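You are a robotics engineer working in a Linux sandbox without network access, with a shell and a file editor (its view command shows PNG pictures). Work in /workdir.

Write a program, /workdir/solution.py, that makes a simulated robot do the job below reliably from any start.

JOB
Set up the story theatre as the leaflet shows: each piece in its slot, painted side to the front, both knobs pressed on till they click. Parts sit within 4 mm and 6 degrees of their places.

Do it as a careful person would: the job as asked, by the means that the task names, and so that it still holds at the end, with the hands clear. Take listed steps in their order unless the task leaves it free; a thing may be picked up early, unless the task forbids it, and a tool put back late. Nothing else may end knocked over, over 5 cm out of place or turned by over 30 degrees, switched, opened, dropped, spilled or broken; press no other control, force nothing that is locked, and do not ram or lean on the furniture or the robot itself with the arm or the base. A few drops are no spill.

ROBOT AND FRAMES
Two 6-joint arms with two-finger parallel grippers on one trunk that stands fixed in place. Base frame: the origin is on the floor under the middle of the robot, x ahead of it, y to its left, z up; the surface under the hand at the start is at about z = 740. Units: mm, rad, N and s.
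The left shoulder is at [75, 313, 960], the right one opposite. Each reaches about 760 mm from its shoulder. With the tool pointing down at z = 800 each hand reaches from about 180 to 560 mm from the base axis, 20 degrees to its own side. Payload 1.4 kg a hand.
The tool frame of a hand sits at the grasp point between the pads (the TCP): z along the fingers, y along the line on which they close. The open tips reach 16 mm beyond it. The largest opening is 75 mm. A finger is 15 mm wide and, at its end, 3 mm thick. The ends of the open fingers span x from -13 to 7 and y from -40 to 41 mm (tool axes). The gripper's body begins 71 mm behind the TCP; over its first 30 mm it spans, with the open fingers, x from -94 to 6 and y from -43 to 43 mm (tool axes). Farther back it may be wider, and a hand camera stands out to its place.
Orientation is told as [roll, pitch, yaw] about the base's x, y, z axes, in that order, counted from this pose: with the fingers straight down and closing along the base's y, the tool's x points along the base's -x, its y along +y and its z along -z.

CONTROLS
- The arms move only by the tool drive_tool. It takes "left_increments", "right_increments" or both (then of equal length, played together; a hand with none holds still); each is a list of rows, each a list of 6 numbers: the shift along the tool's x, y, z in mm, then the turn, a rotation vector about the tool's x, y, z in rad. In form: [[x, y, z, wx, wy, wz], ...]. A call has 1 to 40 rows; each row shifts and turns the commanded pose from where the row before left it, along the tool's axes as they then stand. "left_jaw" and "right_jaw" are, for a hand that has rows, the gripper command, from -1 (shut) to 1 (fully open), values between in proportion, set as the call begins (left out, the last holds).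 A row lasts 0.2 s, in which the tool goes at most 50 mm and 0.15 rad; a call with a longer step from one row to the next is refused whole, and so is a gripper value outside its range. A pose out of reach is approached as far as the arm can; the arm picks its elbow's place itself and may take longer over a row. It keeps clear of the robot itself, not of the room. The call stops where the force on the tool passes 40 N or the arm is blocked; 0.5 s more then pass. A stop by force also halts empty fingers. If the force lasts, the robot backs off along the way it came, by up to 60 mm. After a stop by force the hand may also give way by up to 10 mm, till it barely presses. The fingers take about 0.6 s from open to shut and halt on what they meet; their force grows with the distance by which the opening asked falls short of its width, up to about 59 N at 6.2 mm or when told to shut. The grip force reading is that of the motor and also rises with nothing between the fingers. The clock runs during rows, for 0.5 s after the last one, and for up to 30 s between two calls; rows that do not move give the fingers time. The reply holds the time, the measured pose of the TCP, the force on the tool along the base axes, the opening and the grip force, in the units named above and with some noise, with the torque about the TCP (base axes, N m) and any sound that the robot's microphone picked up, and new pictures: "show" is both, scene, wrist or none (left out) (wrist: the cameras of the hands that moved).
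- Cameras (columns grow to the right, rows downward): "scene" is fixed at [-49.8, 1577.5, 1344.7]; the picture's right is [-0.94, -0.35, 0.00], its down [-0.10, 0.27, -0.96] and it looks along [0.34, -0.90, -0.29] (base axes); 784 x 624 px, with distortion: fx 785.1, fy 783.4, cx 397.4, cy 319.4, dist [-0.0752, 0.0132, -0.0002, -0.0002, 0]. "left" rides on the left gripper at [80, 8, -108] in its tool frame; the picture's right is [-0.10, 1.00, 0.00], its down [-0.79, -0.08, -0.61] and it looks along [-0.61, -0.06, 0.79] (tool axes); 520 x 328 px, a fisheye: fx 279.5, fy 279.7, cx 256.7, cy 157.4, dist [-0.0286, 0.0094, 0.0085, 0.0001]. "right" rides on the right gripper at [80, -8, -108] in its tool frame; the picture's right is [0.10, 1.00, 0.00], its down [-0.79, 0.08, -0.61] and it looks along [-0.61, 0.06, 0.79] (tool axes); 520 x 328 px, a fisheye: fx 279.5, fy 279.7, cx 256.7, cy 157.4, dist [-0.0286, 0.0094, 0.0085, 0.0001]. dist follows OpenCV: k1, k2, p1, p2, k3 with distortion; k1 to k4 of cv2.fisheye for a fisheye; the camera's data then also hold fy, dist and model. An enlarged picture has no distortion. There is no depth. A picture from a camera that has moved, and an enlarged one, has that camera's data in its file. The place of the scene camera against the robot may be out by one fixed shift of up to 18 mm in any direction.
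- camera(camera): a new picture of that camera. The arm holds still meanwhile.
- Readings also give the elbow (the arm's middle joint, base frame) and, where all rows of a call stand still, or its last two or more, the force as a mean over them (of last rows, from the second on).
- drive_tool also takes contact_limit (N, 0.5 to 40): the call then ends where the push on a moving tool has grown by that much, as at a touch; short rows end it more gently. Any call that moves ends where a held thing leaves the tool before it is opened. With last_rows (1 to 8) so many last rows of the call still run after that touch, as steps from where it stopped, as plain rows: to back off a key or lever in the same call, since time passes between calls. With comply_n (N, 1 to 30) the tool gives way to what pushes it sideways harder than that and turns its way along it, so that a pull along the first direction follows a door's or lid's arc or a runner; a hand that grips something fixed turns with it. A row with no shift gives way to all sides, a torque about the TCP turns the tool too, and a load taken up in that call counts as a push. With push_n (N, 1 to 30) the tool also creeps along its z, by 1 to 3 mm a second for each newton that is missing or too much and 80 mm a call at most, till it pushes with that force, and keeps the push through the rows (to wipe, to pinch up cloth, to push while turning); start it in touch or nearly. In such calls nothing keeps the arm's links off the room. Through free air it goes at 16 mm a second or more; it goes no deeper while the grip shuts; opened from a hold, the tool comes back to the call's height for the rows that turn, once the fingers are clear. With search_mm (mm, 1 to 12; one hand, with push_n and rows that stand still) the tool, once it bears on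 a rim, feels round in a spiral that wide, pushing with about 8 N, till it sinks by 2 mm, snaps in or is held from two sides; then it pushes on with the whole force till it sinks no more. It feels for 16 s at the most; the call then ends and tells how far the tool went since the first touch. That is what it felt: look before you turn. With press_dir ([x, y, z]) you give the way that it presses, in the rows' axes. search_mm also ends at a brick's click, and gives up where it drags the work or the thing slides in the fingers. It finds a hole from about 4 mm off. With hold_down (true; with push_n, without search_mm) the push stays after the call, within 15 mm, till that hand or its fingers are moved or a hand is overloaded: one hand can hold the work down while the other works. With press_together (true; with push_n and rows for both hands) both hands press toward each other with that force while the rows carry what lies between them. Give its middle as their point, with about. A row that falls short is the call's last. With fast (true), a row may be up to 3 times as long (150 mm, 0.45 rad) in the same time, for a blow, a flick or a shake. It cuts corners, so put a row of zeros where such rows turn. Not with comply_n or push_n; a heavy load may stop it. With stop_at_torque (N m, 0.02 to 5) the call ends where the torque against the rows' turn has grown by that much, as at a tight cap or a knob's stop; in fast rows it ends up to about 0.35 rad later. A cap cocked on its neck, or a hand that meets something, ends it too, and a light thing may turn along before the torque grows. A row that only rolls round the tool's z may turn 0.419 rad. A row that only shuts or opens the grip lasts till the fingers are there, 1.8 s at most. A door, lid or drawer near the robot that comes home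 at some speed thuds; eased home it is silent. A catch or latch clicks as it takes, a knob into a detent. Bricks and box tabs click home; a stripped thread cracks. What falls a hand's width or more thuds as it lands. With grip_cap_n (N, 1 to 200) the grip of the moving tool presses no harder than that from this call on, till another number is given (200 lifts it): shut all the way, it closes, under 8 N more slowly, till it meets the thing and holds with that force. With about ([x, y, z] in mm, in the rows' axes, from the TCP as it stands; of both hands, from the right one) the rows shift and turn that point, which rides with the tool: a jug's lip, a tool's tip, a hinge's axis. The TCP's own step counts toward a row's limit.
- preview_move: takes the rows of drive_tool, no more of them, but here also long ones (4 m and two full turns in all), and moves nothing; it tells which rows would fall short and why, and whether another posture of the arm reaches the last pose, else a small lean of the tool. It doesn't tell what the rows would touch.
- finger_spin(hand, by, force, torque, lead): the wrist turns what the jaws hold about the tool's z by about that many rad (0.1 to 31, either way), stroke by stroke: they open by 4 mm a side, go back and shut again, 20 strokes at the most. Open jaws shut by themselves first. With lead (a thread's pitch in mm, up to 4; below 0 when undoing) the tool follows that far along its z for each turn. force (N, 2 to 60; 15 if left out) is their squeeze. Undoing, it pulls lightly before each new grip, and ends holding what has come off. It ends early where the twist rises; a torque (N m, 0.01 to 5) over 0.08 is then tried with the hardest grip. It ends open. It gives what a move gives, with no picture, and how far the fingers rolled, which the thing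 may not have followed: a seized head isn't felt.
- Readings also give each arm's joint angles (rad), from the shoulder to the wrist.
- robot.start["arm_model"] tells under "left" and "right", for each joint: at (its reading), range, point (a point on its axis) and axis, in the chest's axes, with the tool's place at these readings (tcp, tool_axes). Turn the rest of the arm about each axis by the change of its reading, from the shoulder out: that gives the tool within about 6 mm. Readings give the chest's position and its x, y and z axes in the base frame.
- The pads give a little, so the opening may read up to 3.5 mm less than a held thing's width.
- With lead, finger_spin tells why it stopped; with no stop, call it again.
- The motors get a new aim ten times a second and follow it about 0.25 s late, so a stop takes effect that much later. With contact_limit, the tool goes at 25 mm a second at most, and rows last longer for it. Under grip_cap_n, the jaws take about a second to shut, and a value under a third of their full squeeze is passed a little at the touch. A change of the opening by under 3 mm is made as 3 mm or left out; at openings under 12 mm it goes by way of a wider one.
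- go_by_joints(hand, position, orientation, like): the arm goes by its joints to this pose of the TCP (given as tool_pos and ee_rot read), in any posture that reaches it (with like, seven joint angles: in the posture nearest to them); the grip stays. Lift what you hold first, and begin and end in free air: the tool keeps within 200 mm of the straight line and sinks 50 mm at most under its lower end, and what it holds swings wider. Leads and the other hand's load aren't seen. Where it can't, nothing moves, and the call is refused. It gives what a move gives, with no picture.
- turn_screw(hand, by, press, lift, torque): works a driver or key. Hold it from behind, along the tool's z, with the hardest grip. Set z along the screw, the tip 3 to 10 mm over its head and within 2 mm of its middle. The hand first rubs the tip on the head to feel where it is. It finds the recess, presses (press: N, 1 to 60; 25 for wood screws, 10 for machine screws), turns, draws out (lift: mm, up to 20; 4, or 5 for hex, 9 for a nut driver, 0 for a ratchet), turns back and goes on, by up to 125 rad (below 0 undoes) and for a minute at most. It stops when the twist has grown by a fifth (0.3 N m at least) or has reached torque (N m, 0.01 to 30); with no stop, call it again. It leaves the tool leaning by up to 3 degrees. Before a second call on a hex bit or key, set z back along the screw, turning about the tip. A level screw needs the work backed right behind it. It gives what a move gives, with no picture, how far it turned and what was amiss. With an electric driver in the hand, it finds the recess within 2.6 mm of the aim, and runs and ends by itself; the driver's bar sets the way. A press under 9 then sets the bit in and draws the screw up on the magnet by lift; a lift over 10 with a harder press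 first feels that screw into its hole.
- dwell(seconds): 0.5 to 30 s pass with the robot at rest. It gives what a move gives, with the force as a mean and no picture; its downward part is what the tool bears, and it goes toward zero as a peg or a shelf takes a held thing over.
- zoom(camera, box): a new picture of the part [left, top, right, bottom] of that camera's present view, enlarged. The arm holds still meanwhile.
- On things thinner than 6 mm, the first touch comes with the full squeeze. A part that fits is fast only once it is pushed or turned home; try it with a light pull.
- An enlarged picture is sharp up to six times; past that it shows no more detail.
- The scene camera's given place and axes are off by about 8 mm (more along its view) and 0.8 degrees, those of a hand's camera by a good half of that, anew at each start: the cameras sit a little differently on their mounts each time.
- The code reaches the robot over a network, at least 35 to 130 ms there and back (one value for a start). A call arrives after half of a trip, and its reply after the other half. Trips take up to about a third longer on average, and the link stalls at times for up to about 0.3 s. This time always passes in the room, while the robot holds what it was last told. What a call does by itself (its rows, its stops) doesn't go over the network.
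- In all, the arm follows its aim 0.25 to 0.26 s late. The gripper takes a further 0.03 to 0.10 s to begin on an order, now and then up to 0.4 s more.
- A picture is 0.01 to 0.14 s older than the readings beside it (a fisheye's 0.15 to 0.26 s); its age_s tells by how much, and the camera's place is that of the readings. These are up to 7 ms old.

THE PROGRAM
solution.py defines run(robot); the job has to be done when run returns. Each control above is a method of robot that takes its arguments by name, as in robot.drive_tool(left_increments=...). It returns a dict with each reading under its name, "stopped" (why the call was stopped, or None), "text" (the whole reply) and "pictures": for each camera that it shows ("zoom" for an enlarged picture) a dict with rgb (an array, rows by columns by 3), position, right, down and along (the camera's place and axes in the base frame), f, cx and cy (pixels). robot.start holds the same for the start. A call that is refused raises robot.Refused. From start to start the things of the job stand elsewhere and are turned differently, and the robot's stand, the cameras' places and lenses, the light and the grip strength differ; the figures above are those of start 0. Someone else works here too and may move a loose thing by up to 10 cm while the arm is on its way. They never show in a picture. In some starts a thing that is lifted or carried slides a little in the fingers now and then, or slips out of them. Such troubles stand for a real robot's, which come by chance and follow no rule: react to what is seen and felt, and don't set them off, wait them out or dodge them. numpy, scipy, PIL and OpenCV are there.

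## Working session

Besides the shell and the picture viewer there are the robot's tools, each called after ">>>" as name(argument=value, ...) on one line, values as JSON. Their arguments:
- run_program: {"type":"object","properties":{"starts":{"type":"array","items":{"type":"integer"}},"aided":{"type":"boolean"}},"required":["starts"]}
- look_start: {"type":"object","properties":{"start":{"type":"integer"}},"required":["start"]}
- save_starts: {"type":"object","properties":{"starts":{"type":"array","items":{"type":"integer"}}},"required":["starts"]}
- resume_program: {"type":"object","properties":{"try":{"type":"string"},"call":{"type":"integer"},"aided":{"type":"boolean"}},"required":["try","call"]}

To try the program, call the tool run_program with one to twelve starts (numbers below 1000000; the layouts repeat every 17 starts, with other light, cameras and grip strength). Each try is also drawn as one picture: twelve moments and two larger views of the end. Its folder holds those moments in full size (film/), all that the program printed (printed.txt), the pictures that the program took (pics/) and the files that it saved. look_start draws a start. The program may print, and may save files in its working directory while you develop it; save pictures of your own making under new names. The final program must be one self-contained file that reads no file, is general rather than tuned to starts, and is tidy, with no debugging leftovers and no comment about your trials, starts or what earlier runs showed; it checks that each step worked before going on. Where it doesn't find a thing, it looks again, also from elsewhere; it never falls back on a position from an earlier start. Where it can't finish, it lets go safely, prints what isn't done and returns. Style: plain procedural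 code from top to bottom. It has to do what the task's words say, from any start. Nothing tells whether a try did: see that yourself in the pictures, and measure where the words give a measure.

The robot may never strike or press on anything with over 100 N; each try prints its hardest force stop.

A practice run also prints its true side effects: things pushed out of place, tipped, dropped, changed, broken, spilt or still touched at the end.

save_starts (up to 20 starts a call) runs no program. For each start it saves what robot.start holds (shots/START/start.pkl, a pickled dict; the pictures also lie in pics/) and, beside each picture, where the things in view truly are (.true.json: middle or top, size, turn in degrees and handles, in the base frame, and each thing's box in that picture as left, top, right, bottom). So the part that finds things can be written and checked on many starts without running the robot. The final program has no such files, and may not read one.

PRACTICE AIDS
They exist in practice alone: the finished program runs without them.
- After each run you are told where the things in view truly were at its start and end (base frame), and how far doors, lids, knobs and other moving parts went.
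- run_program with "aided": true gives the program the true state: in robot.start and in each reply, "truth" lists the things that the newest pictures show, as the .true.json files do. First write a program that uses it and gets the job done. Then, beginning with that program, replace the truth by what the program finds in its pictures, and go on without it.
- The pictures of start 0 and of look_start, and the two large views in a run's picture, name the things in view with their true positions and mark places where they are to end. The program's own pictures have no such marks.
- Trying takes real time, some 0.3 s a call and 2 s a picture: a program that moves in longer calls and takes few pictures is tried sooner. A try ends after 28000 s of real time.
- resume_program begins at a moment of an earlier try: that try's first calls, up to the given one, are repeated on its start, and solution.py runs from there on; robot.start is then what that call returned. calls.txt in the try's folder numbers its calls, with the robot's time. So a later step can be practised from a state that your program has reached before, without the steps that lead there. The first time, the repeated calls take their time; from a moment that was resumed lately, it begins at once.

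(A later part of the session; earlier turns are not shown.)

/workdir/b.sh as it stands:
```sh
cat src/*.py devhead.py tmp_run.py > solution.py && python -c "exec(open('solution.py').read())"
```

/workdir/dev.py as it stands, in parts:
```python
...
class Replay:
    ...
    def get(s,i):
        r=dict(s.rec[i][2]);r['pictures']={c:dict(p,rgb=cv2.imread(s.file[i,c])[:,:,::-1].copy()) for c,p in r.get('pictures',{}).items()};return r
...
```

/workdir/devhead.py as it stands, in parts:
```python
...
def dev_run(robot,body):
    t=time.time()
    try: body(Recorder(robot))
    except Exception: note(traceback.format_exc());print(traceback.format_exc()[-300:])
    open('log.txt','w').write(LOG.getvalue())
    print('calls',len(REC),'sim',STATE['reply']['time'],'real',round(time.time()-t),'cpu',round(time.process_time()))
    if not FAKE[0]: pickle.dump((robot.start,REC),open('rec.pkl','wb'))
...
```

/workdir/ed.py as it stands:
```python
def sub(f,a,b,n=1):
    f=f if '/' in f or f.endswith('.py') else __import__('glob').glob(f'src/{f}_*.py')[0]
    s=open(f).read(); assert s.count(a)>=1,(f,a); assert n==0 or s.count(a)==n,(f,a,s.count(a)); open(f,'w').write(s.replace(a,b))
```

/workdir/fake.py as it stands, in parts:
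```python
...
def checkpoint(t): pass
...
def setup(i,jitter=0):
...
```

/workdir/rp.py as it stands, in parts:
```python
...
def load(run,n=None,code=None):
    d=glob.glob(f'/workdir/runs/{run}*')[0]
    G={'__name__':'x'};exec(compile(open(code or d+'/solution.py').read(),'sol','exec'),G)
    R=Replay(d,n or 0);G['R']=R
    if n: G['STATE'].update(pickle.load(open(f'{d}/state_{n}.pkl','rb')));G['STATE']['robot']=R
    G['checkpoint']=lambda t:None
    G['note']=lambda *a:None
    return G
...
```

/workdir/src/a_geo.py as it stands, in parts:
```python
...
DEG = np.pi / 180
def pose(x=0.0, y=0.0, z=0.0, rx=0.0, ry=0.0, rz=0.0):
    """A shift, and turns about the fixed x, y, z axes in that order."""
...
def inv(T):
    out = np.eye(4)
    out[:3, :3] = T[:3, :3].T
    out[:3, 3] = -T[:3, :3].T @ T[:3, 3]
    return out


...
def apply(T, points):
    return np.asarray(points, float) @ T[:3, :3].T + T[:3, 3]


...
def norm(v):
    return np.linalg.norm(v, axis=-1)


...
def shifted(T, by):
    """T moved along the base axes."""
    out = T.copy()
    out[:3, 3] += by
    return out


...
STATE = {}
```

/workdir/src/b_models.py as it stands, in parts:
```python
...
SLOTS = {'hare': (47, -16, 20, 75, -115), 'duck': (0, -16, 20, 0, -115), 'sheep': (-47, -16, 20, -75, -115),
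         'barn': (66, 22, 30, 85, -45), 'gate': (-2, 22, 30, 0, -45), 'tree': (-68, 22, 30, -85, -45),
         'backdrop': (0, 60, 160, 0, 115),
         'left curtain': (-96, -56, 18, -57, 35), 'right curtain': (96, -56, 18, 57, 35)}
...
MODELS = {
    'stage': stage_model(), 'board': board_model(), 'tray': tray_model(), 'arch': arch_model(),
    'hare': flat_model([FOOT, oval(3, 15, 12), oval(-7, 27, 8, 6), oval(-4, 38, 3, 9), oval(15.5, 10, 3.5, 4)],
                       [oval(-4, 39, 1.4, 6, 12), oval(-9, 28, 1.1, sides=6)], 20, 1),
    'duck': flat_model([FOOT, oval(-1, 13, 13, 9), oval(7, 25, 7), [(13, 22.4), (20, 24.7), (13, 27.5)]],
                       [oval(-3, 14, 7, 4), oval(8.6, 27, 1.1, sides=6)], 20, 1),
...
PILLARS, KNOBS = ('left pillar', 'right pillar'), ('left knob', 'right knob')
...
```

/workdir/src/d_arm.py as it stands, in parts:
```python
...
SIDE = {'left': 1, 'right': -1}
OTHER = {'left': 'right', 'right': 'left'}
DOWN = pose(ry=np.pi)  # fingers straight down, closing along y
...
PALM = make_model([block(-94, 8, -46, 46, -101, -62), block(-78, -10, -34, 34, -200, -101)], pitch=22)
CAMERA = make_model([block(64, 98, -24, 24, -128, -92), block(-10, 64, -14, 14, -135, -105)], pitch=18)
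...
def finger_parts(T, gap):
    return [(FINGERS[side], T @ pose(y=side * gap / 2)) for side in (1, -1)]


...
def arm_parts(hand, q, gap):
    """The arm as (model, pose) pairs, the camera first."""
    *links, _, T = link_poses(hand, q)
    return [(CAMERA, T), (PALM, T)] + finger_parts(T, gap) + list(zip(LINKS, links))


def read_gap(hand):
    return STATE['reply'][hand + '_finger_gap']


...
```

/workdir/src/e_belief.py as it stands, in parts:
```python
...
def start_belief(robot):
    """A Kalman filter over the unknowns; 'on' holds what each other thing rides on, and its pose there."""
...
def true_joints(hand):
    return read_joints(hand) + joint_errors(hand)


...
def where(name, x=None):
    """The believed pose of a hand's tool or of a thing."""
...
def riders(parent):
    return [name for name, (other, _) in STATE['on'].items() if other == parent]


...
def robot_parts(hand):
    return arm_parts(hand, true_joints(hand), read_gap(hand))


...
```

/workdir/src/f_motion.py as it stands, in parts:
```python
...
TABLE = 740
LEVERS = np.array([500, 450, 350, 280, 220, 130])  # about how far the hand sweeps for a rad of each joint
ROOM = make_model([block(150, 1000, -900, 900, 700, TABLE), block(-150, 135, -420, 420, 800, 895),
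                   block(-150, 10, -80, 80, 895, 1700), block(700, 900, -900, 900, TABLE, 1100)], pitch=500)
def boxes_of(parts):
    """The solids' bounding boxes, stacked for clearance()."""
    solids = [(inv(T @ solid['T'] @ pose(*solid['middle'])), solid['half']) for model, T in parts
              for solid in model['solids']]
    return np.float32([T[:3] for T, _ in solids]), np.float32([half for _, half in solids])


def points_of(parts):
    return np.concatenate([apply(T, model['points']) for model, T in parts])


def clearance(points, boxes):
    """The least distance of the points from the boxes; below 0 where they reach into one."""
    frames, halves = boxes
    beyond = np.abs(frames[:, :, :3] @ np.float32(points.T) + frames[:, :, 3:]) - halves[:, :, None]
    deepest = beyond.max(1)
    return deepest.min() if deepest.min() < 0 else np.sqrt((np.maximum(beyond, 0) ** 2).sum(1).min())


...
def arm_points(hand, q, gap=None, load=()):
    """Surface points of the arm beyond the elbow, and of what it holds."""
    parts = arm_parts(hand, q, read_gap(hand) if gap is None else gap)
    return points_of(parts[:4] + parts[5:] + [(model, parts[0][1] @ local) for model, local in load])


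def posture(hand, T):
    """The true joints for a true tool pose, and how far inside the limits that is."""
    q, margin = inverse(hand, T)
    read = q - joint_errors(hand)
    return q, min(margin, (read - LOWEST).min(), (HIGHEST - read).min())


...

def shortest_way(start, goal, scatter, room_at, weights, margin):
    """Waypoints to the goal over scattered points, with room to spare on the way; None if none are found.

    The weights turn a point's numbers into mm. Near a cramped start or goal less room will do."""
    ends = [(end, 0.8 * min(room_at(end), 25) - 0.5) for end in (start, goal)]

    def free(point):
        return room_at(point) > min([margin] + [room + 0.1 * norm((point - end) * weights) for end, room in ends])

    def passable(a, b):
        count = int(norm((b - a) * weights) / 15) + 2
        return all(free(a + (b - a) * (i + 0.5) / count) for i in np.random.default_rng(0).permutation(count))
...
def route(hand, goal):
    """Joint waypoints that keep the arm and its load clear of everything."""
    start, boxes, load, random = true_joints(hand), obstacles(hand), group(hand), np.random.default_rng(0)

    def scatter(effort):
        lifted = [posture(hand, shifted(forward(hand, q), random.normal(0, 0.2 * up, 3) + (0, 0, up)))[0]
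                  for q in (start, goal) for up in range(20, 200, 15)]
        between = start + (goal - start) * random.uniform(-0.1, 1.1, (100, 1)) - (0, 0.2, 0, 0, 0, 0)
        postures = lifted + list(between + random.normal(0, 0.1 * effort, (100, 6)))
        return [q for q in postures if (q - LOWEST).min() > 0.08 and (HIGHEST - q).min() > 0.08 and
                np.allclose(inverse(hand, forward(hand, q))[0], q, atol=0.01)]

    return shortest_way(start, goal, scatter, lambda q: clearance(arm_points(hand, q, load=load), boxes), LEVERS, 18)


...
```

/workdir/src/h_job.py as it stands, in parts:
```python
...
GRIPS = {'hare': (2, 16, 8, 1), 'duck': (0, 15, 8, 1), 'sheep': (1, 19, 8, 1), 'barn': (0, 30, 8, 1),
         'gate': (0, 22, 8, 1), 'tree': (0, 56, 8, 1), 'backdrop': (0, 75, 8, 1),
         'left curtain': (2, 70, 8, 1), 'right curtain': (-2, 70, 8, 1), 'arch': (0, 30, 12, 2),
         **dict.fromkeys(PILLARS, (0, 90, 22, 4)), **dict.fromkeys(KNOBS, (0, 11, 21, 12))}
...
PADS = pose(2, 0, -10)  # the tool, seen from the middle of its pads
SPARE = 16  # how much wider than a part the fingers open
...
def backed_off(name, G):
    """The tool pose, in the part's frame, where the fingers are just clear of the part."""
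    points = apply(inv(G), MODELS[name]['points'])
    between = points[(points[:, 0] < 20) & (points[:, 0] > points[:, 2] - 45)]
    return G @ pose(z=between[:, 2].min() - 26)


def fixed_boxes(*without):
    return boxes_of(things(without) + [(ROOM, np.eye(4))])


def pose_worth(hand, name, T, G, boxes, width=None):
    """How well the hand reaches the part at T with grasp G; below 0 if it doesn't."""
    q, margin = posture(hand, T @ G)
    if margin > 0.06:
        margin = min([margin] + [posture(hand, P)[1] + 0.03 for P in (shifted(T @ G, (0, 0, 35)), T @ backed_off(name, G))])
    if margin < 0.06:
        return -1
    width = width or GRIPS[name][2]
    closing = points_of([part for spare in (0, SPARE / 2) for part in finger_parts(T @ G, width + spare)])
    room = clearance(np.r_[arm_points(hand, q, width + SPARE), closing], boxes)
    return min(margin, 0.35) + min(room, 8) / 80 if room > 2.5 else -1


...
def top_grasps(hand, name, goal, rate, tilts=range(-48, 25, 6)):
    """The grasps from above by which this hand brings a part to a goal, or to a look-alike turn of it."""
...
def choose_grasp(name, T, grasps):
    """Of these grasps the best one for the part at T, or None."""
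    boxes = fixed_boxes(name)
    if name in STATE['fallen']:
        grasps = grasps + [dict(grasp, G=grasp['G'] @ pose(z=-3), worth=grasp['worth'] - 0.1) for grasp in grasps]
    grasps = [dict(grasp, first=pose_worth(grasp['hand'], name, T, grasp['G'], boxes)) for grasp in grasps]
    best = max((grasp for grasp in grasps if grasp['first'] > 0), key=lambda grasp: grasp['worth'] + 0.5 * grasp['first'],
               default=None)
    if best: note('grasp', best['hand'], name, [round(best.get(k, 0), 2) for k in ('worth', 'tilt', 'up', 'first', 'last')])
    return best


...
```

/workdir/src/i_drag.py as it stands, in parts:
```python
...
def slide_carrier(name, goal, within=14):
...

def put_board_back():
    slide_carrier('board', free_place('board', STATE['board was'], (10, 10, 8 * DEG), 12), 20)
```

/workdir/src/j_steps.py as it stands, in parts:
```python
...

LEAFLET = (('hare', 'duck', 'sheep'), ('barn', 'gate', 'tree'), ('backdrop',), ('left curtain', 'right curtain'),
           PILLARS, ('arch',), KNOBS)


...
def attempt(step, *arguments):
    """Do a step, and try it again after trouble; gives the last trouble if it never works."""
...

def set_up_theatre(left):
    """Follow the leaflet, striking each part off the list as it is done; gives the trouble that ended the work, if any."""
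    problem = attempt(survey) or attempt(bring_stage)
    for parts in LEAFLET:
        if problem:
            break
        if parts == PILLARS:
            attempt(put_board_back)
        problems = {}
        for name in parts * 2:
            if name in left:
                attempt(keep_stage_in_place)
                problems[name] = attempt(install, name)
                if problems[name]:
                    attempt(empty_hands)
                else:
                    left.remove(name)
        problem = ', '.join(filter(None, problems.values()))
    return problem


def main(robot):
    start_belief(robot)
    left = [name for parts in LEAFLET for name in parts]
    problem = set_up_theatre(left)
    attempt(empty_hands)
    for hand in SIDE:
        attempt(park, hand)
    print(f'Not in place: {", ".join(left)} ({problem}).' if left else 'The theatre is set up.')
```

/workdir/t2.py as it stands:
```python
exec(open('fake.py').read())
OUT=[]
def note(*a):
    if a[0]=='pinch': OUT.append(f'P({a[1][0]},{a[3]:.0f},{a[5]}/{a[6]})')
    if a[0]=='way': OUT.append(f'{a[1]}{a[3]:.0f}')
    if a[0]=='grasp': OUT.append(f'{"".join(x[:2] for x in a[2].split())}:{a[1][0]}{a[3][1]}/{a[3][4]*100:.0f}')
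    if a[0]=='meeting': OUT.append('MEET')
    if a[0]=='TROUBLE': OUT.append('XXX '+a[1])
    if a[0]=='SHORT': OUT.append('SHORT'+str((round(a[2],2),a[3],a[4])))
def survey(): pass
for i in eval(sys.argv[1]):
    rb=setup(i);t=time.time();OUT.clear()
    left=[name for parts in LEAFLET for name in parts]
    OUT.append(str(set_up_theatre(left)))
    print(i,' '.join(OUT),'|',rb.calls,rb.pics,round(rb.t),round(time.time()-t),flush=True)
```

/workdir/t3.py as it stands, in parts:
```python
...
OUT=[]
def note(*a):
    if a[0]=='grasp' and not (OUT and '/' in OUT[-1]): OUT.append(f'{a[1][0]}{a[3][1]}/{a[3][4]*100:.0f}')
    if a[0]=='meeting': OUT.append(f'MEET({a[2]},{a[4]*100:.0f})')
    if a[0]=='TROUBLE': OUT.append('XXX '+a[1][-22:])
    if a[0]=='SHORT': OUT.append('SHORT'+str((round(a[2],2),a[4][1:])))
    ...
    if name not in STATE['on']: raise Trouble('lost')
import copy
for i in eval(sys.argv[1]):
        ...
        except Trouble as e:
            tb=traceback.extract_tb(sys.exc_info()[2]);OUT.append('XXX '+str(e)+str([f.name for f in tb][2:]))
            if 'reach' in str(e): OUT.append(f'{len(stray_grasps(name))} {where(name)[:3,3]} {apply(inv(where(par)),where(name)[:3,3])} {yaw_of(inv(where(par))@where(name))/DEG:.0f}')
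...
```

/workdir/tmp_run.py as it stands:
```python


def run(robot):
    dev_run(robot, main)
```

```bash
cd /workdir && python - <<'EOF'
from ed import sub
sub('f','''        lifted = [posture(hand, shifted(forward(hand, q), random.normal(0, 0.2 * up, 3) + (0, 0, up)))[0]
                  for q in (start, goal) for up in range(20, 200, 15)]
''','''        lifted = [posture(hand, shifted(T, random.normal(0, 0.15 * effort * up, 3) + up * way))[0]
                  for T in (forward(hand, start), forward(hand, goal)) for way in (np.eye(3)[2], -T[:3, 2])
                  for up in range(20, 200, 15)]
''')
sub('h','''    lying = name in KNOBS and where(name)[2, 2] < 0.8
    for T in spots:
        goal, tilts = (shifted(pose(z=4, ry=24 * DEG), T[:3, 3]), range(-72, 73, 6)) if lying else (T, range(-48, 25, 6))
        grasps = [grasp for hand in SIDE for grasp in top_grasps(hand, name, goal, pose_worth, tilts)]
''','''    leans = (-24, 24) if name in KNOBS and where(name)[2, 2] < 0.8 else (0,)
    for T in spots:
        grasps = [grasp for hand in SIDE for lean in leans for grasp in top_grasps(
            hand, name, T @ pose(z=abs(lean) / 6, ry=lean * DEG), pose_worth, range(-48 - abs(lean), 25 + 2 * abs(lean), 6))]
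''')
sub('h',"(0,) if name in KNOBS else range(-90, 90, 15)):","(0, 90) if name in KNOBS else range(-90, 90, 15)):")
sub('h',"(0, 90) if name in KNOBS else range(-90, 90, 15)):","(0,) if name in KNOBS else range(-90, 90, 15)):")
sub('h',"""            T = where(parent) @ pose(x, y, TABLE * (parent == 'table') - points[:, 2].min(), rz=yaw * DEG)
""","""            T = pose(*apply(where(parent), (x, y, TABLE * (parent == 'table') - points[:, 2].min())), rz=yaw * DEG)
""")
EOF
export OMP_NUM_THREADS=1 OPENBLAS_NUM_THREADS=1; python3 t3.py "[0,4]" > /tmp/o0 2>&1 & python3 t3.py "[1,9]" > /tmp/o1 2>&1; wait; cat /tmp/o0 /tmp/o1 | grep "XXX\|knob"
```

```text
   gate board XXX the gate is out of reach['fetch'] 0 [422.98 296.72 760.2 ] [ 52.1  -45.33   4.2 ] -138 0s 
   tree board [l12] XXX the left hand has no clear way['fetch', 'take', 'grip', 'grip', 'travel'] [np.float32(161.8), np.float32(161.8)][array([ 0.38,  0.01,  1.7 ,  1.44,  0.  , -0.38]), array([-0.38,  0.01,  1.7 ,  1.44,  0.  ,  0.38])] 4s l-24/24 [l8] 2s 
   arch tray [r16] MEET(-12,45) [l12] XXX the left hand has no clear way['carry', 'hand_over', 'grip', 'grip', 'travel'] [np.float32(161.8), np.float32(35.6)][array([ 0.38,  0.01,  1.7 ,  1.44, -0.  , -0.38]), array([0.61, 0.11, 1.47, 0.65, 0.67, 0.2 ])] 4s 
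   left knob stage l-12/38 XXX the left knob cannot be set down anywhere['fetch', 'move_to_spot'] 15s 
   right knob tray r-12/39 XXX the right knob cannot be set down anywhere['fetch', 'move_to_spot'] 17s
   left pillar stage [l22] MEET(-12,41) XXX the left hand has no clear way['carry', 'hand_over', 'travel'] [np.float32(0.4), np.float32(161.8)][array([-1.06,  0.76,  1.46,  0.92,  0.  , -1.12]), array([-0.38,  0.01,  1.7 ,  1.44,  0.  ,  0.38])] 3s 
   left knob tray r-12/37 [r21] r-12/37 [r21] 2s 
   right knob tray r-12/39 XXX the right knob cannot be set down anywhere['fetch', 'move_to_spot'] 17s
   duck board XXX the duck is out of reach['fetch'] 1 [263.97  88.74 760.2 ] [ 117.38 -100.48    4.2 ] -56 0s 
   sheep board XXX the sheep is out of reach['fetch'] 0 [241.2  289.96 760.2 ] [ -85.11 -102.09    4.2 ] 40 0s 
   left pillar stage [r22] MEET(-12,41) XXX the right hand has no clear way['carry', 'hand_over', 'travel'] [np.float32(161.8), np.float32(0.8)][array([ 0.38,  0.01,  1.7 ,  1.44, -0.  , -0.38]), array([0.06, 0.4 , 2.03, 0.74, 0.26, 1.67])] 5s 
   right pillar stage XXX the right pillar is out of reach['fetch'] 0 [ 209.99 -248.81  773.2 ] [ 161.77 -120.35   11.2 ] 34 0s 
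   left knob tray r-12/38 XXX the left knob cannot be set down anywhere['fetch', 'move_to_spot'] 20s 
   right knob tray r-12/38 [r21] r-12/39 [r21] 2s
   sheep board XXX the sheep is out of reach['fetch'] 0 [365.79 372.42 760.2 ] [ 70.72 -75.17   4.2 ] 123 0s 
   gate board XXX the gate is out of reach['fetch'] 0 [391.75 381.32 760.2 ] [ 63.2  -48.78   4.2 ] -122 0s 
   left curtain board [l18] MEET(-18,44) XXX the left hand has no clear way['carry', 'hand_over', 'travel'] [np.float32(9.7), np.float32(161.8)][array([ 0.09,  0.77,  1.47,  0.9 ,  0.  , -0.09]), array([-0.38,  0.01,  1.7 ,  1.44,  0.  ,  0.38])] 2s 
   right curtain board XXX the right curtain is out of reach['fetch'] 0 [343.31 259.73 760.2 ] [ 88.5  -36.36   4.2 ] -28 0s 
   left pillar stage [l22] MEET(-30,41) XXX the left hand has no clear way['carry', 'hand_over', 'travel'] [np.float32(-0.7), np.float32(161.8)][array([-0.91,  0.3 ,  2.2 ,  0.64,  0.  , -1.54]), array([-0.38,  0.01,  1.7 ,  1.44,  0.  ,  0.38])] 2s 
   right pillar tray XXX the right pillar is out of reach['fetch'] 0 [ 522.25 -343.86  757.2 ] [111.23  27.42  11.2 ] 93 0s 
   left knob stage l-6/40 XXX the left knob cannot be set down anywhere['fetch', 'move_to_spot'] 14s 
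   right knob tray r-12/39 [r21] r-12/39 [r21] 2s
```

```bash
cd /workdir && python - <<'EOF'
from ed import sub
sub('t3.py',"""            tb=traceback""","""            pickle.dump(({k:v for k,v in STATE.items() if k!='robot'},STATE.get('dbg')),open(f'/tmp/f_{i}_{name.replace(" ","")}.pkl','wb'));tb=traceback""")
sub('t3.py',"""import copy""","""_route=route
def route(hand,goal):
    STATE['dbg']=(hand,goal);return _route(hand,goal)""")
EOF
export OMP_NUM_THREADS=1 OPENBLAS_NUM_THREADS=1; python3 t3.py "[0,4]" > /tmp/o0 2>&1 & python3 t3.py "[1,9]" > /tmp/o1 2>&1; wait
cat > t4.py <<'EOF'
exec(open('fake.py').read())
def L(k):
    setup(0);S,d=pickle.load(open(f'/tmp/f_{k}.pkl','rb'));STATE.update(S);return d
def who(hand,q):
    parts=arm_parts(hand,q,read_gap(hand));T=parts[0][1];out=[]
    mine=dict(zip(['cam','palm','f1','f2','up','fore','wrist'],parts));del mine['up']
    mine.update({n:(MODELS[n],T@STATE['on'][n][1]) for n in riders(hand)})
    oth={n:[(MODELS[n],where(n))] for n in sorted(STATE['found'])+list(STATE['on']) if n not in riders(hand)};oth['room']=[(ROOM,np.eye(4))];oth['arm']=robot_parts(OTHER[hand])
    return sorted((round(float(clearance(points_of([a]),boxes_of(b))),1),m,o) for m,a in mine.items() for o,b in oth.items())[:3]
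for k in ['0_tree','0_arch','4_leftpillar','1_leftpillar','9_leftcurtain','9_leftpillar']:
    hand,goal=L(k);print(k,who(hand,true_joints(hand)),'\n   ',who(hand,goal),goal,posture(hand,forward(hand,goal))[1])
for k in ['0_leftknob','0_rightknob','4_rightknob','1_leftknob']:
    L(k);name=k[2:-4]+' knob';T=where(name);print(k,T[:3,3],T[:3,2],T[:3,0]);boxes=fixed_boxes(name)
    for h in SIDE:
        for ang in (90,270):
            print(h,ang,[(t,round(float(pose_worth(h,name,T,pose(0,0,11,ry=t*DEG,rz=ang*DEG)@DOWN@PADS@pose(z=-3),boxes)),1)) for t in range(-72,73,6) if pose_worth(h,name,T,pose(0,0,11,ry=t*DEG,rz=ang*DEG)@DOWN@PADS@pose(z=-3),boxes)>0])
EOF
python t4.py
```

```text
0_tree [(161.8, 'f2', 'room'), (162.5, 'f1', 'room'), (179.7, 'fore', 'room')] 
    [(-1.9, 'f1', 'right curtain'), (8.1, 'palm', 'right curtain'), (18.2, 'f1', 'board')] [-0.17  0.7   1.66  0.78 -0.   -0.54] 0.7522112620475112
0_arch [(161.8, 'f1', 'room'), (161.8, 'f2', 'room'), (179.7, 'fore', 'room')] 
    [(15.9, 'f1', 'arch'), (15.9, 'f2', 'arch'), (50.0, 'fore', 'room')] [-1.38 -0.2   2.46 -0.5   1.23  0.93] 0.30650940678901795
4_leftpillar [(0.4, 'left pillar', 'sheep'), (8.6, 'left pillar', 'left curtain'), (9.4, 'palm', 'right curtain')] 
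    [(97.9, 'palm', 'backdrop'), (107.2, 'f1', 'backdrop'), (132.5, 'left pillar', 'backdrop')] [-0.56  0.48  1.57  0.22 -0.93  1.62] 0.4429342786698913
1_leftpillar [(0.8, 'left pillar', 'barn'), (4.0, 'left pillar', 'backdrop'), (12.0, 'palm', 'backdrop')] 
    [(45.6, 'cam', 'backdrop'), (72.8, 'left pillar', 'backdrop'), (75.1, 'f1', 'backdrop')] [ 0.15  0.05  2.25 -0.12  1.03  0.94] 0.5029432114394279
9_leftcurtain [(9.7, 'left curtain', 'right curtain'), (23.8, 'palm', 'right curtain'), (25.6, 'f2', 'right curtain')] 
    [(60.1, 'palm', 'backdrop'), (70.3, 'f1', 'backdrop'), (105.7, 'f2', 'backdrop')] [-0.57  0.36  1.82  0.41 -1.    1.25] 0.5315605878749114
9_leftpillar [(-0.7, 'left pillar', 'sheep'), (1.4, 'left pillar', 'left curtain'), (2.2, 'left pillar', 'tree')] 
    [(106.8, 'palm', 'backdrop'), (114.4, 'f1', 'backdrop'), (139.1, 'fore', 'backdrop')] [-0.56  0.48  1.57  0.22 -0.93  1.62] 0.4429342786698911
0_leftknob [338.73  51.62 772.5 ] [-0.93 -0.36  0.  ] [-0.36  0.93  0.  ]
left 90 []
left 270 []
right 90 []
right 270 []
0_rightknob [ 384.38 -305.81  756.5 ] [-0.97  0.25  0.  ] [-0.25 -0.97  0.  ]
left 90 []
left 270 []
right 90 []
right 270 []
4_rightknob [ 367.82 -334.83  756.5 ] [-0.06  1.    0.  ] [1.   0.06 0.  ]
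left 90 []
left 270 []
right 90 []
right 270 []
1_leftknob [ 257.46 -277.37  756.5 ] [ 0.87 -0.49  0.  ] [0.49 0.87 0.  ]
left 90 []
left 270 []
right 90 []
right 270 []
```

```bash
cd /workdir && cat >> t4.py <<'EOF'
print()
for k in ['0_rightknob','4_rightknob','1_leftknob']:
    L(k);name=k[2:-4]+' knob';T=where(name);print(k,apply(inv(where('tray')),T[:3,3]),T[:3,2]@where('tray')[:3,:3]);h='right';STATE['robot'].r['right_finger_gap']=37;STATE['reply']=STATE['robot'].r
    for ang in (90,270):
        for t in (-72,-54,54,72):
            G=pose(0,0,11,ry=t*DEG,rz=ang*DEG)@DOWN@PADS@pose(z=-3);q,m=posture(h,T@G)
            if (T@G)[2,2]<0: print(ang,t,round(m,2),q,who(h,q)[:2])
EOF
python t4.py | tail -16
```

```text
0_rightknob [ -15.19 -140.44   10.5 ] [-0.2  -0.98  0.  ]
90 54 0.4 [ 0.06  0.28  2.65 -0.39 -0.18 -0.25] [(-2.0, 'f1', 'tray'), (0.9, 'f2', 'tray')]
90 72 0.73 [ 0.    0.37  2.32  0.14 -0.08 -0.24] [(-1.1, 'f1', 'tray'), (1.3, 'f2', 'tray')]
270 -72 -0.76 [ 0.09  0.28  2.66 -0.1  -0.1   2.81] [(0.1, 'f2', 'tray'), (2.3, 'f1', 'tray')]
270 -54 -0.73 [ 0.17  0.51  2.9  -0.86 -0.24  2.79] [(0.2, 'f2', 'tray'), (2.1, 'f1', 'tray')]
4_rightknob [ -31.82 -138.75   10.5 ] [-1.   -0.05  0.  ]
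90 -72 0.67 [ 0.23  0.55  2.17  0.48 -0.31  1.39] [(2.6, 'wrist', 'backdrop'), (2.8, 'wrist', 'right pillar')]
90 -54 0.86 [ 0.37  0.72  2.07  0.57 -0.6   1.2 ] [(-3.8, 'palm', 'right pillar'), (-1.4, 'fore', 'arch')]
270 54 0.37 [ 0.16  0.5   2.17  0.54 -0.63 -1.69] [(1.2, 'cam', 'barn'), (2.8, 'f1', 'tray')]
270 72 0.58 [-0.03  0.44  2.19  0.48 -0.31 -1.48] [(3.0, 'f2', 'tray'), (4.9, 'f1', 'tray')]
1_leftknob [-124.48 -114.08   10.5 ] [0.33 0.94 0.  ]
90 54 -0.71 [-0.07  0.54  2.18  1.    0.26  2.77] [(1.1, 'f2', 'tray'), (2.8, 'f1', 'tray')]
90 72 -0.55 [0.04 0.27 2.48 0.66 0.16 2.61] [(0.7, 'f2', 'tray'), (4.9, 'f1', 'tray')]
270 -72 0.83 [-0.1   0.55  2.17  0.71  0.12 -0.39] [(2.0, 'f1', 'tray'), (6.1, 'f2', 'tray')]
270 -54 0.51 [-0.15  0.84  1.87  1.03  0.21 -0.29] [(1.0, 'f1', 'tray'), (5.1, 'f2', 'tray')]
```

```bash
cd /workdir && python - <<'EOF'
from ed import sub
sub('h','''        grasps = grasps + [dict(grasp, G=grasp['G'] @ pose(z=-3), worth=grasp['worth'] - 0.1) for grasp in grasps]
''','''        T = shifted(T, (0, 0, 1.5))
        grasps = [dict(grasp, G=grasp['G'] @ pose(z=-back), worth=grasp['worth'] - back / 25)
                  for grasp in grasps for back in (0, 2.5, 4.5)]
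''')
sub('h','''    q, margin = posture(hand, T @ G)
    if margin > 0.06:
        margin = min([margin] + [posture(hand, P)[1] + 0.03 for P in (shifted(T @ G, (0, 0, 35)), T @ backed_off(name, G))])
    if margin < 0.06:
        return -1
    width = width or GRIPS[name][2]
    closing = points_of([part for spare in (0, SPARE / 2) for part in finger_parts(T @ G, width + spare)])
    room = clearance(np.r_[arm_points(hand, q, width + SPARE), closing], boxes)
    return min(margin, 0.35) + min(room, 8) / 80 if room > 2.5 else -1
''','''    q, margin = posture(hand, T @ G)
    if margin < 0.06:
        return -1
    width, near = width or GRIPS[name][2], T @ backed_off(name, G)
    margin = min(margin, *(posture(hand, P)[1] + 0.03 for P in (shifted(T @ G, (0, 0, 35)), near)))
    sweep = finger_parts(T @ G, width) + finger_parts(T @ G, width + SPARE / 2) + finger_parts(near, width + SPARE)
    room = clearance(np.r_[arm_points(hand, q, width + SPARE), points_of(sweep + [(PALM, near), (CAMERA, near)])], boxes)
    return min(margin, 0.35) + min(room, 8) / 80 if margin > 0.06 and room > 2.5 else -1
''')
sub('f',"room + 0.1 * norm((point - end) * weights)","room + margin / 180 * norm((point - end) * weights)")
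sub('f','''def shortest_way(start, goal, scatter, room_at, weights, margin):
    """Waypoints to the goal over scattered points, with room to spare on the way; None if none are found.

    The weights turn a point's numbers into mm. Near a cramped start or goal less room will do."""''','''def shortest_way(start, goal, scatter, room_at, margin):
    """Postures to the goal among scattered ones, with this much room on the way; None if none are found.

    Near a cramped start or goal less room will do."""''')
sub('f',"* weights)","* LEVERS)",0)
sub('f','''    return shortest_way(start, goal, scatter, lambda q: clearance(arm_points(hand, q, load=load), boxes), LEVERS, 18)
''','''    def room_at(q):
        return clearance(arm_points(hand, q, load=load), boxes)

    return shortest_way(start, goal, scatter, room_at, 18) or shortest_way(start, goal, scatter, room_at, 5)
''')
sub('j','''LEAFLET = (('hare', 'duck', 'sheep'), ('barn', 'gate', 'tree'), ('backdrop',), ('left curtain', 'right curtain'),
           PILLARS, ('arch',), KNOBS)
''','''LEAFLET = (tuple(SLOTS), PILLARS, ('arch',), KNOBS)  # each group needs those before it to be in place
''')
sub('j','''def set_up_theatre(left):
    """Follow the leaflet, striking each part off the list as it is done; gives the trouble that ended the work, if any."""
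    problem = attempt(survey) or attempt(bring_stage)
    for parts in LEAFLET:
        if problem:
            break
        if parts == PILLARS:
            attempt(put_board_back)
        problems = {}
        for name in parts * 2:
            if name in left:
                attempt(keep_stage_in_place)
                problems[name] = attempt(install, name)
                if problems[name]:
                    attempt(empty_hands)
                else:
                    left.remove(name)
        problem = ', '.join(filter(None, problems.values()))
    return problem


def main(robot):
    start_belief(robot)
    left = [name for parts in LEAFLET for name in parts]
    problem = set_up_theatre(left)
    attempt(empty_hands)
    for hand in SIDE:
        attempt(park, hand)
    print(f'Not in place: {", ".join(left)} ({problem}).' if left else 'The theatre is set up.')
''','''def install_all(parts, left):
    """Install parts in their order, striking each off the list; one that fails is tried again after the next."""
    problems, due = {}, list(parts)
    for _ in range(len(parts) + 10):
        if not due:
            break
        name = due.pop(0)
        attempt(keep_stage_in_place)
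        problems[name] = attempt(install, name)
        if problems[name]:
            attempt(empty_hands)
        else:
            left.remove(name)
            due = [other for other in parts if other in left]
    return '; '.join(filter(None, problems.values()))


def main(robot):
    start_belief(robot)
    left = [name for parts in LEAFLET for name in parts]
    problem = attempt(survey) or attempt(bring_stage)
    for parts in LEAFLET:
        problem = problem or install_all(parts, left)
        if parts is LEAFLET[0]:
            attempt(put_board_back)
    attempt(empty_hands)
    for hand in SIDE:
        attempt(park, hand)
    print(f'Not in place: {", ".join(left)} ({problem}).' if left else 'The theatre is set up.')
''')
sub('i',"""def put_board_back():
    slide_carrier(""","""def put_board_back():
    if 'board was' in STATE:
        slide_carrier(""")
sub('t2.py',"""    left=[name for parts in LEAFLET for name in parts]
    OUT.append(str(set_up_theatre(left)))
""","""    _sb=start_belief;start_belief=lambda r:None;main(rb);start_belief=_sb
""")
EOF
sed -n '/^def shortest_way/,/^def route/p' src/f_motion.py | head -20
export OMP_NUM_THREADS=1 OPENBLAS_NUM_THREADS=1; python3 t3.py "[0,4]" > /tmp/o0 2>&1 & python3 t3.py "[1,9]" > /tmp/o1 2>&1; wait; cat /tmp/o0 /tmp/o1 | grep "XXX\|knob" | cut -c1-170
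```

```text
def shortest_way(start, goal, scatter, room_at, margin):
    """Postures to the goal among scattered ones, with this much room on the way; None if none are found.

    Near a cramped start or goal less room will do."""
    ends = [(end, 0.8 * min(room_at(end), 25) - 0.5) for end in (start, goal)]

    def free(point):
        return room_at(point) > min([margin] + [room + margin / 180 * norm((point - end) * LEVERS) for end, room in ends])

    def passable(a, b):
        count = int(norm((b - a) * LEVERS) / 15) + 2
        return all(free(a + (b - a) * (i + 0.5) / count) for i in np.random.default_rng(0).permutation(count))

    nodes, checked = [start, goal], {}
    for effort in range(5):
        nodes += [point for point in scatter(effort) if free(point)] if effort else []
        cost = norm((np.array(nodes)[:, None] - nodes) * LEVERS) + 60
        for _ in range(150):
            for pair in (pair for pair, good in checked.items() if not good):
                cost[pair] = cost[pair[::-1]] = np.inf
   gate board XXX the gate is out of reach['fetch'] 0 [422.98 296.72 760.2 ] [ 52.1  -45.33   4.2 ] -138 0s 
   left knob stage l-12/38 XXX the left knob cannot be set down anywhere['fetch', 'move_to_spot'] 20s 
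   right knob tray r-12/39 XXX the right knob cannot be set down anywhere['fetch', 'move_to_spot'] 28s
   left knob tray r-12/37 [r21] r-12/37 [r21] 3s 
   right knob tray r-12/39 XXX the right knob cannot be set down anywhere['fetch', 'move_to_spot'] 28s
   duck board XXX the duck is out of reach['fetch'] 1 [263.97  88.74 760.2 ] [ 117.38 -100.48    4.2 ] -56 0s 
   sheep board XXX the sheep is out of reach['fetch'] 0 [241.2  289.96 760.2 ] [ -85.11 -102.09    4.2 ] 40 0s 
   left pillar stage [r22] MEET(-12,41) XXX the right hand has no clear way['carry', 'hand_over', 'travel'] [np.float32(161.8), np.float32(0.8)][array([ 0.38,  0.01,  1.7
   right pillar stage XXX the right pillar is out of reach['fetch'] 0 [ 209.99 -248.81  773.2 ] [ 161.77 -120.35   11.2 ] 34 1s 
   left knob tray r-12/38 [r21] r-12/39 [r21] 6s 
   right knob tray r-12/38 [r21] r-12/39 [r21] 3s
   sheep board XXX the sheep is out of reach['fetch'] 0 [365.79 372.42 760.2 ] [ 70.72 -75.17   4.2 ] 123 0s 
   gate board XXX the gate is out of reach['fetch'] 0 [391.75 381.32 760.2 ] [ 63.2  -48.78   4.2 ] -122 0s 
   left curtain board [l18] MEET(-18,44) XXX the left hand has no clear way['carry', 'hand_over', 'travel'] [np.float32(9.7), np.float32(161.8)][array([ 0.09,  0.77,  1.4
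   right curtain board XXX the right curtain is out of reach['fetch'] 0 [343.31 259.73 760.2 ] [ 88.5  -36.36   4.2 ] -28 0s 
   right pillar tray XXX the right pillar is out of reach['fetch'] 0 [ 522.25 -343.86  757.2 ] [111.23  27.42  11.2 ] 93 1s 
   left knob stage l-12/38 XXX the left knob cannot be set down anywhere['fetch', 'move_to_spot'] 24s 
   right knob tray r-12/39 [r21] r-12/39 [r21] 3s
```

```bash
cd /workdir && sh b.sh && sed -n '/^def install_all/,$p' src/j_steps.py
```

```text
def install_all(parts, left):
    """Install parts in their order, striking each off the list; one that fails is tried again after the next."""
    problems, due = {}, list(parts)
    for _ in range(len(parts) + 10):
        if not due:
            break
        name = due.pop(0)
        attempt(keep_stage_in_place)
        problems[name] = attempt(install, name)
        if problems[name]:
            attempt(empty_hands)
        else:
            left.remove(name)
            due = [other for other in parts if other in left]
    return '; '.join(filter(None, problems.values()))


def main(robot):
    start_belief(robot)
    left = [name for parts in LEAFLET for name in parts]
    problem = attempt(survey) or attempt(bring_stage)
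    for parts in LEAFLET:
        problem = problem or install_all(parts, left)
        if parts is LEAFLET[0]:
            attempt(put_board_back)
    attempt(empty_hands)
    for hand in SIDE:
        attempt(park, hand)
    print(f'Not in place: {", ".join(left)} ({problem}).' if left else 'The theatre is set up.')
```

```bash
cd /workdir && sed -n 66,71p runs/020_start43/log.txt | cut -c1-260; python - <<'EOF'
import pickle,numpy as np
s,rec=pickle.load(open('runs/020_start43/rec.pkl','rb'))
for i in range(39,43):
    n,k,r=rec[i];print(i+1,n,len(k.get('right_increments',[])),r.get('time'),r.get('right_tool_pos'),r.get('right_finger_gap'),r.get('stopped'),r.get('heard'))
EOF
grep -h "TEXT" runs/020_*/log.txt | sed 's/^\[[0-9]*\] *//; s/[0-9.-]\+/N/g' | cut -c1-110 | sort | uniq -c | sort -rn | head -14; tail -5 runs/020_start43/printed.txt | cut -c1-300
```

```text
[40] at grasp [ 0.74  0.92  0.9  -0.01  0.26  0.2 ]
[41] shut 11.4 [0.46 0.72 0.76 0.01 0.14 0.32]
[42] lifted [ 0.86  0.53 -4.84] 11.4 None
[42]    TEXT stopped in row 5 (right hand): the held thing left the tool; the commanded pose is now the measured one
[43] TROUBLE ('the right arm was stopped on its way', 'board', 'stage', 'tray')
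[43] TROUBLE the arch has slipped out
40 drive_tool 5 89.1 [303.9, 109.6, 782.2] 28.1 None None
41 drive_tool 4 90.7 [304.1, 109.8, 782.4] 11.4 None None
42 drive_tool 14 94.1 [304.2, 109.3, 806.0] 11.4 None None
43 drive_tool 8 96.1 [376.6, 78.2, 842.5] 0.0 stopped in row 5 (right hand): the held thing left the tool; the commanded pose is now the measured one None
      7 TEXT heard: snap
      1 TEXT stopped in row N (right hand): the held thing left the tool; the commanded pose is now the measured one
      1 TEXT stopped in row N (left hand): the force on the tool changed by as much as was asked; the commanded pose n
      1 TEXT left hand out of reach, approached as far as the arm can: row N (row N: the arm would meet the robot's bo
      1 TEXT left hand out of reach, approached as far as the arm can: row N (row N: the arm can't take that pose from
  File "solution.py", line 1815, in attempt
    raise Trouble(problem)
<run_path>.Trouble: the arch has slipped out

calls 43 sim 96.1 real 76 cpu 9
```

```bash
cd /workdir && python - <<'EOF'
from ed import sub
sub('g',"""    near, close, wide = STATE""","""    checkpoint('seek ' + name)
    near, close, wide = STATE""")
EOF
cat > droptest.py <<'EOF'


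import os
DROPS = set()
RNG = [None]
_travel = travel
def travel(hand, T, within=3.0, jaw=None):
    STATE['trav'] = riders(hand) and riders(hand)[0] in DROPS and [hand, RNG[0].uniform(60, 170)]
    try: return _travel(hand, T, within, jaw)
    finally: STATE['trav'] = None
class Dropper:
    def __init__(s, r): s.r = r; s.start = r.start; s.Refused = r.Refused
    def __getattr__(s, n): return getattr(s.r, n)
    def drive_tool(s, **k):
        t = STATE.get('trav')
        if t:
            h = t[0]; rows = k[h + '_increments']
            d = np.cumsum([norm(np.array(r[:3])) for r in rows])
            if d[-1] > t[1]:
                DROPS.discard(riders(h)[0]); STATE['trav'] = None; z = [[0.] * 6]
                s.r.drive_tool(**{h + '_increments': rows[:int((d < t[1]).sum()) + 1]})
                s.r.drive_tool(**{h + '_increments': z * 2, h + '_jaw': (STATE['width'][h] + 6) / 37.5 - 1})
                note('DROPPED', riders(h)[0])
                return s.r.drive_tool(**{h + '_increments': z * 4, h + '_jaw': -1})
            t[1] -= d[-1]
        return s.r.drive_tool(**k)
def body(robot):
    seed = int(abs(robot.start['left_tool_pos'][0]) * 10 + abs(robot.start['right_tool_pos'][1]) * 10)
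    RNG[0] = np.random.default_rng(seed)
    parts = PLAN(int(''.join(c for c in os.getcwd().split('start')[-1] if c.isdigit()) or seed) if 'start' in os.getcwd() else seed)
    print(os.getcwd(), parts)
    start_belief(Dropper(robot))
    note(attempt(survey) or attempt(bring_stage))
    for name in parts:
        if name[0] == '!': name = name[1:]; DROPS.add(name)
        attempt(keep_stage_in_place)
        problem = attempt(install, name)
        print(name, problem)
        attempt(empty_hands)
        if problem and name not in SLOTS and name not in KNOBS: break
    for hand in SIDE: attempt(park, hand)
def run(robot):
    dev_run(robot, body)
EOF
cat > tmp_run.py <<'EOF'
def PLAN(k):
    return [['!hare','!barn','!left curtain'],['!duck','!tree','!backdrop'],['!left pillar','!right pillar','!arch','!left knob','!right knob']][k%3]
EOF
cat droptest.py >> tmp_run.py; sh b.sh; echo ok
```

```text
ok
```

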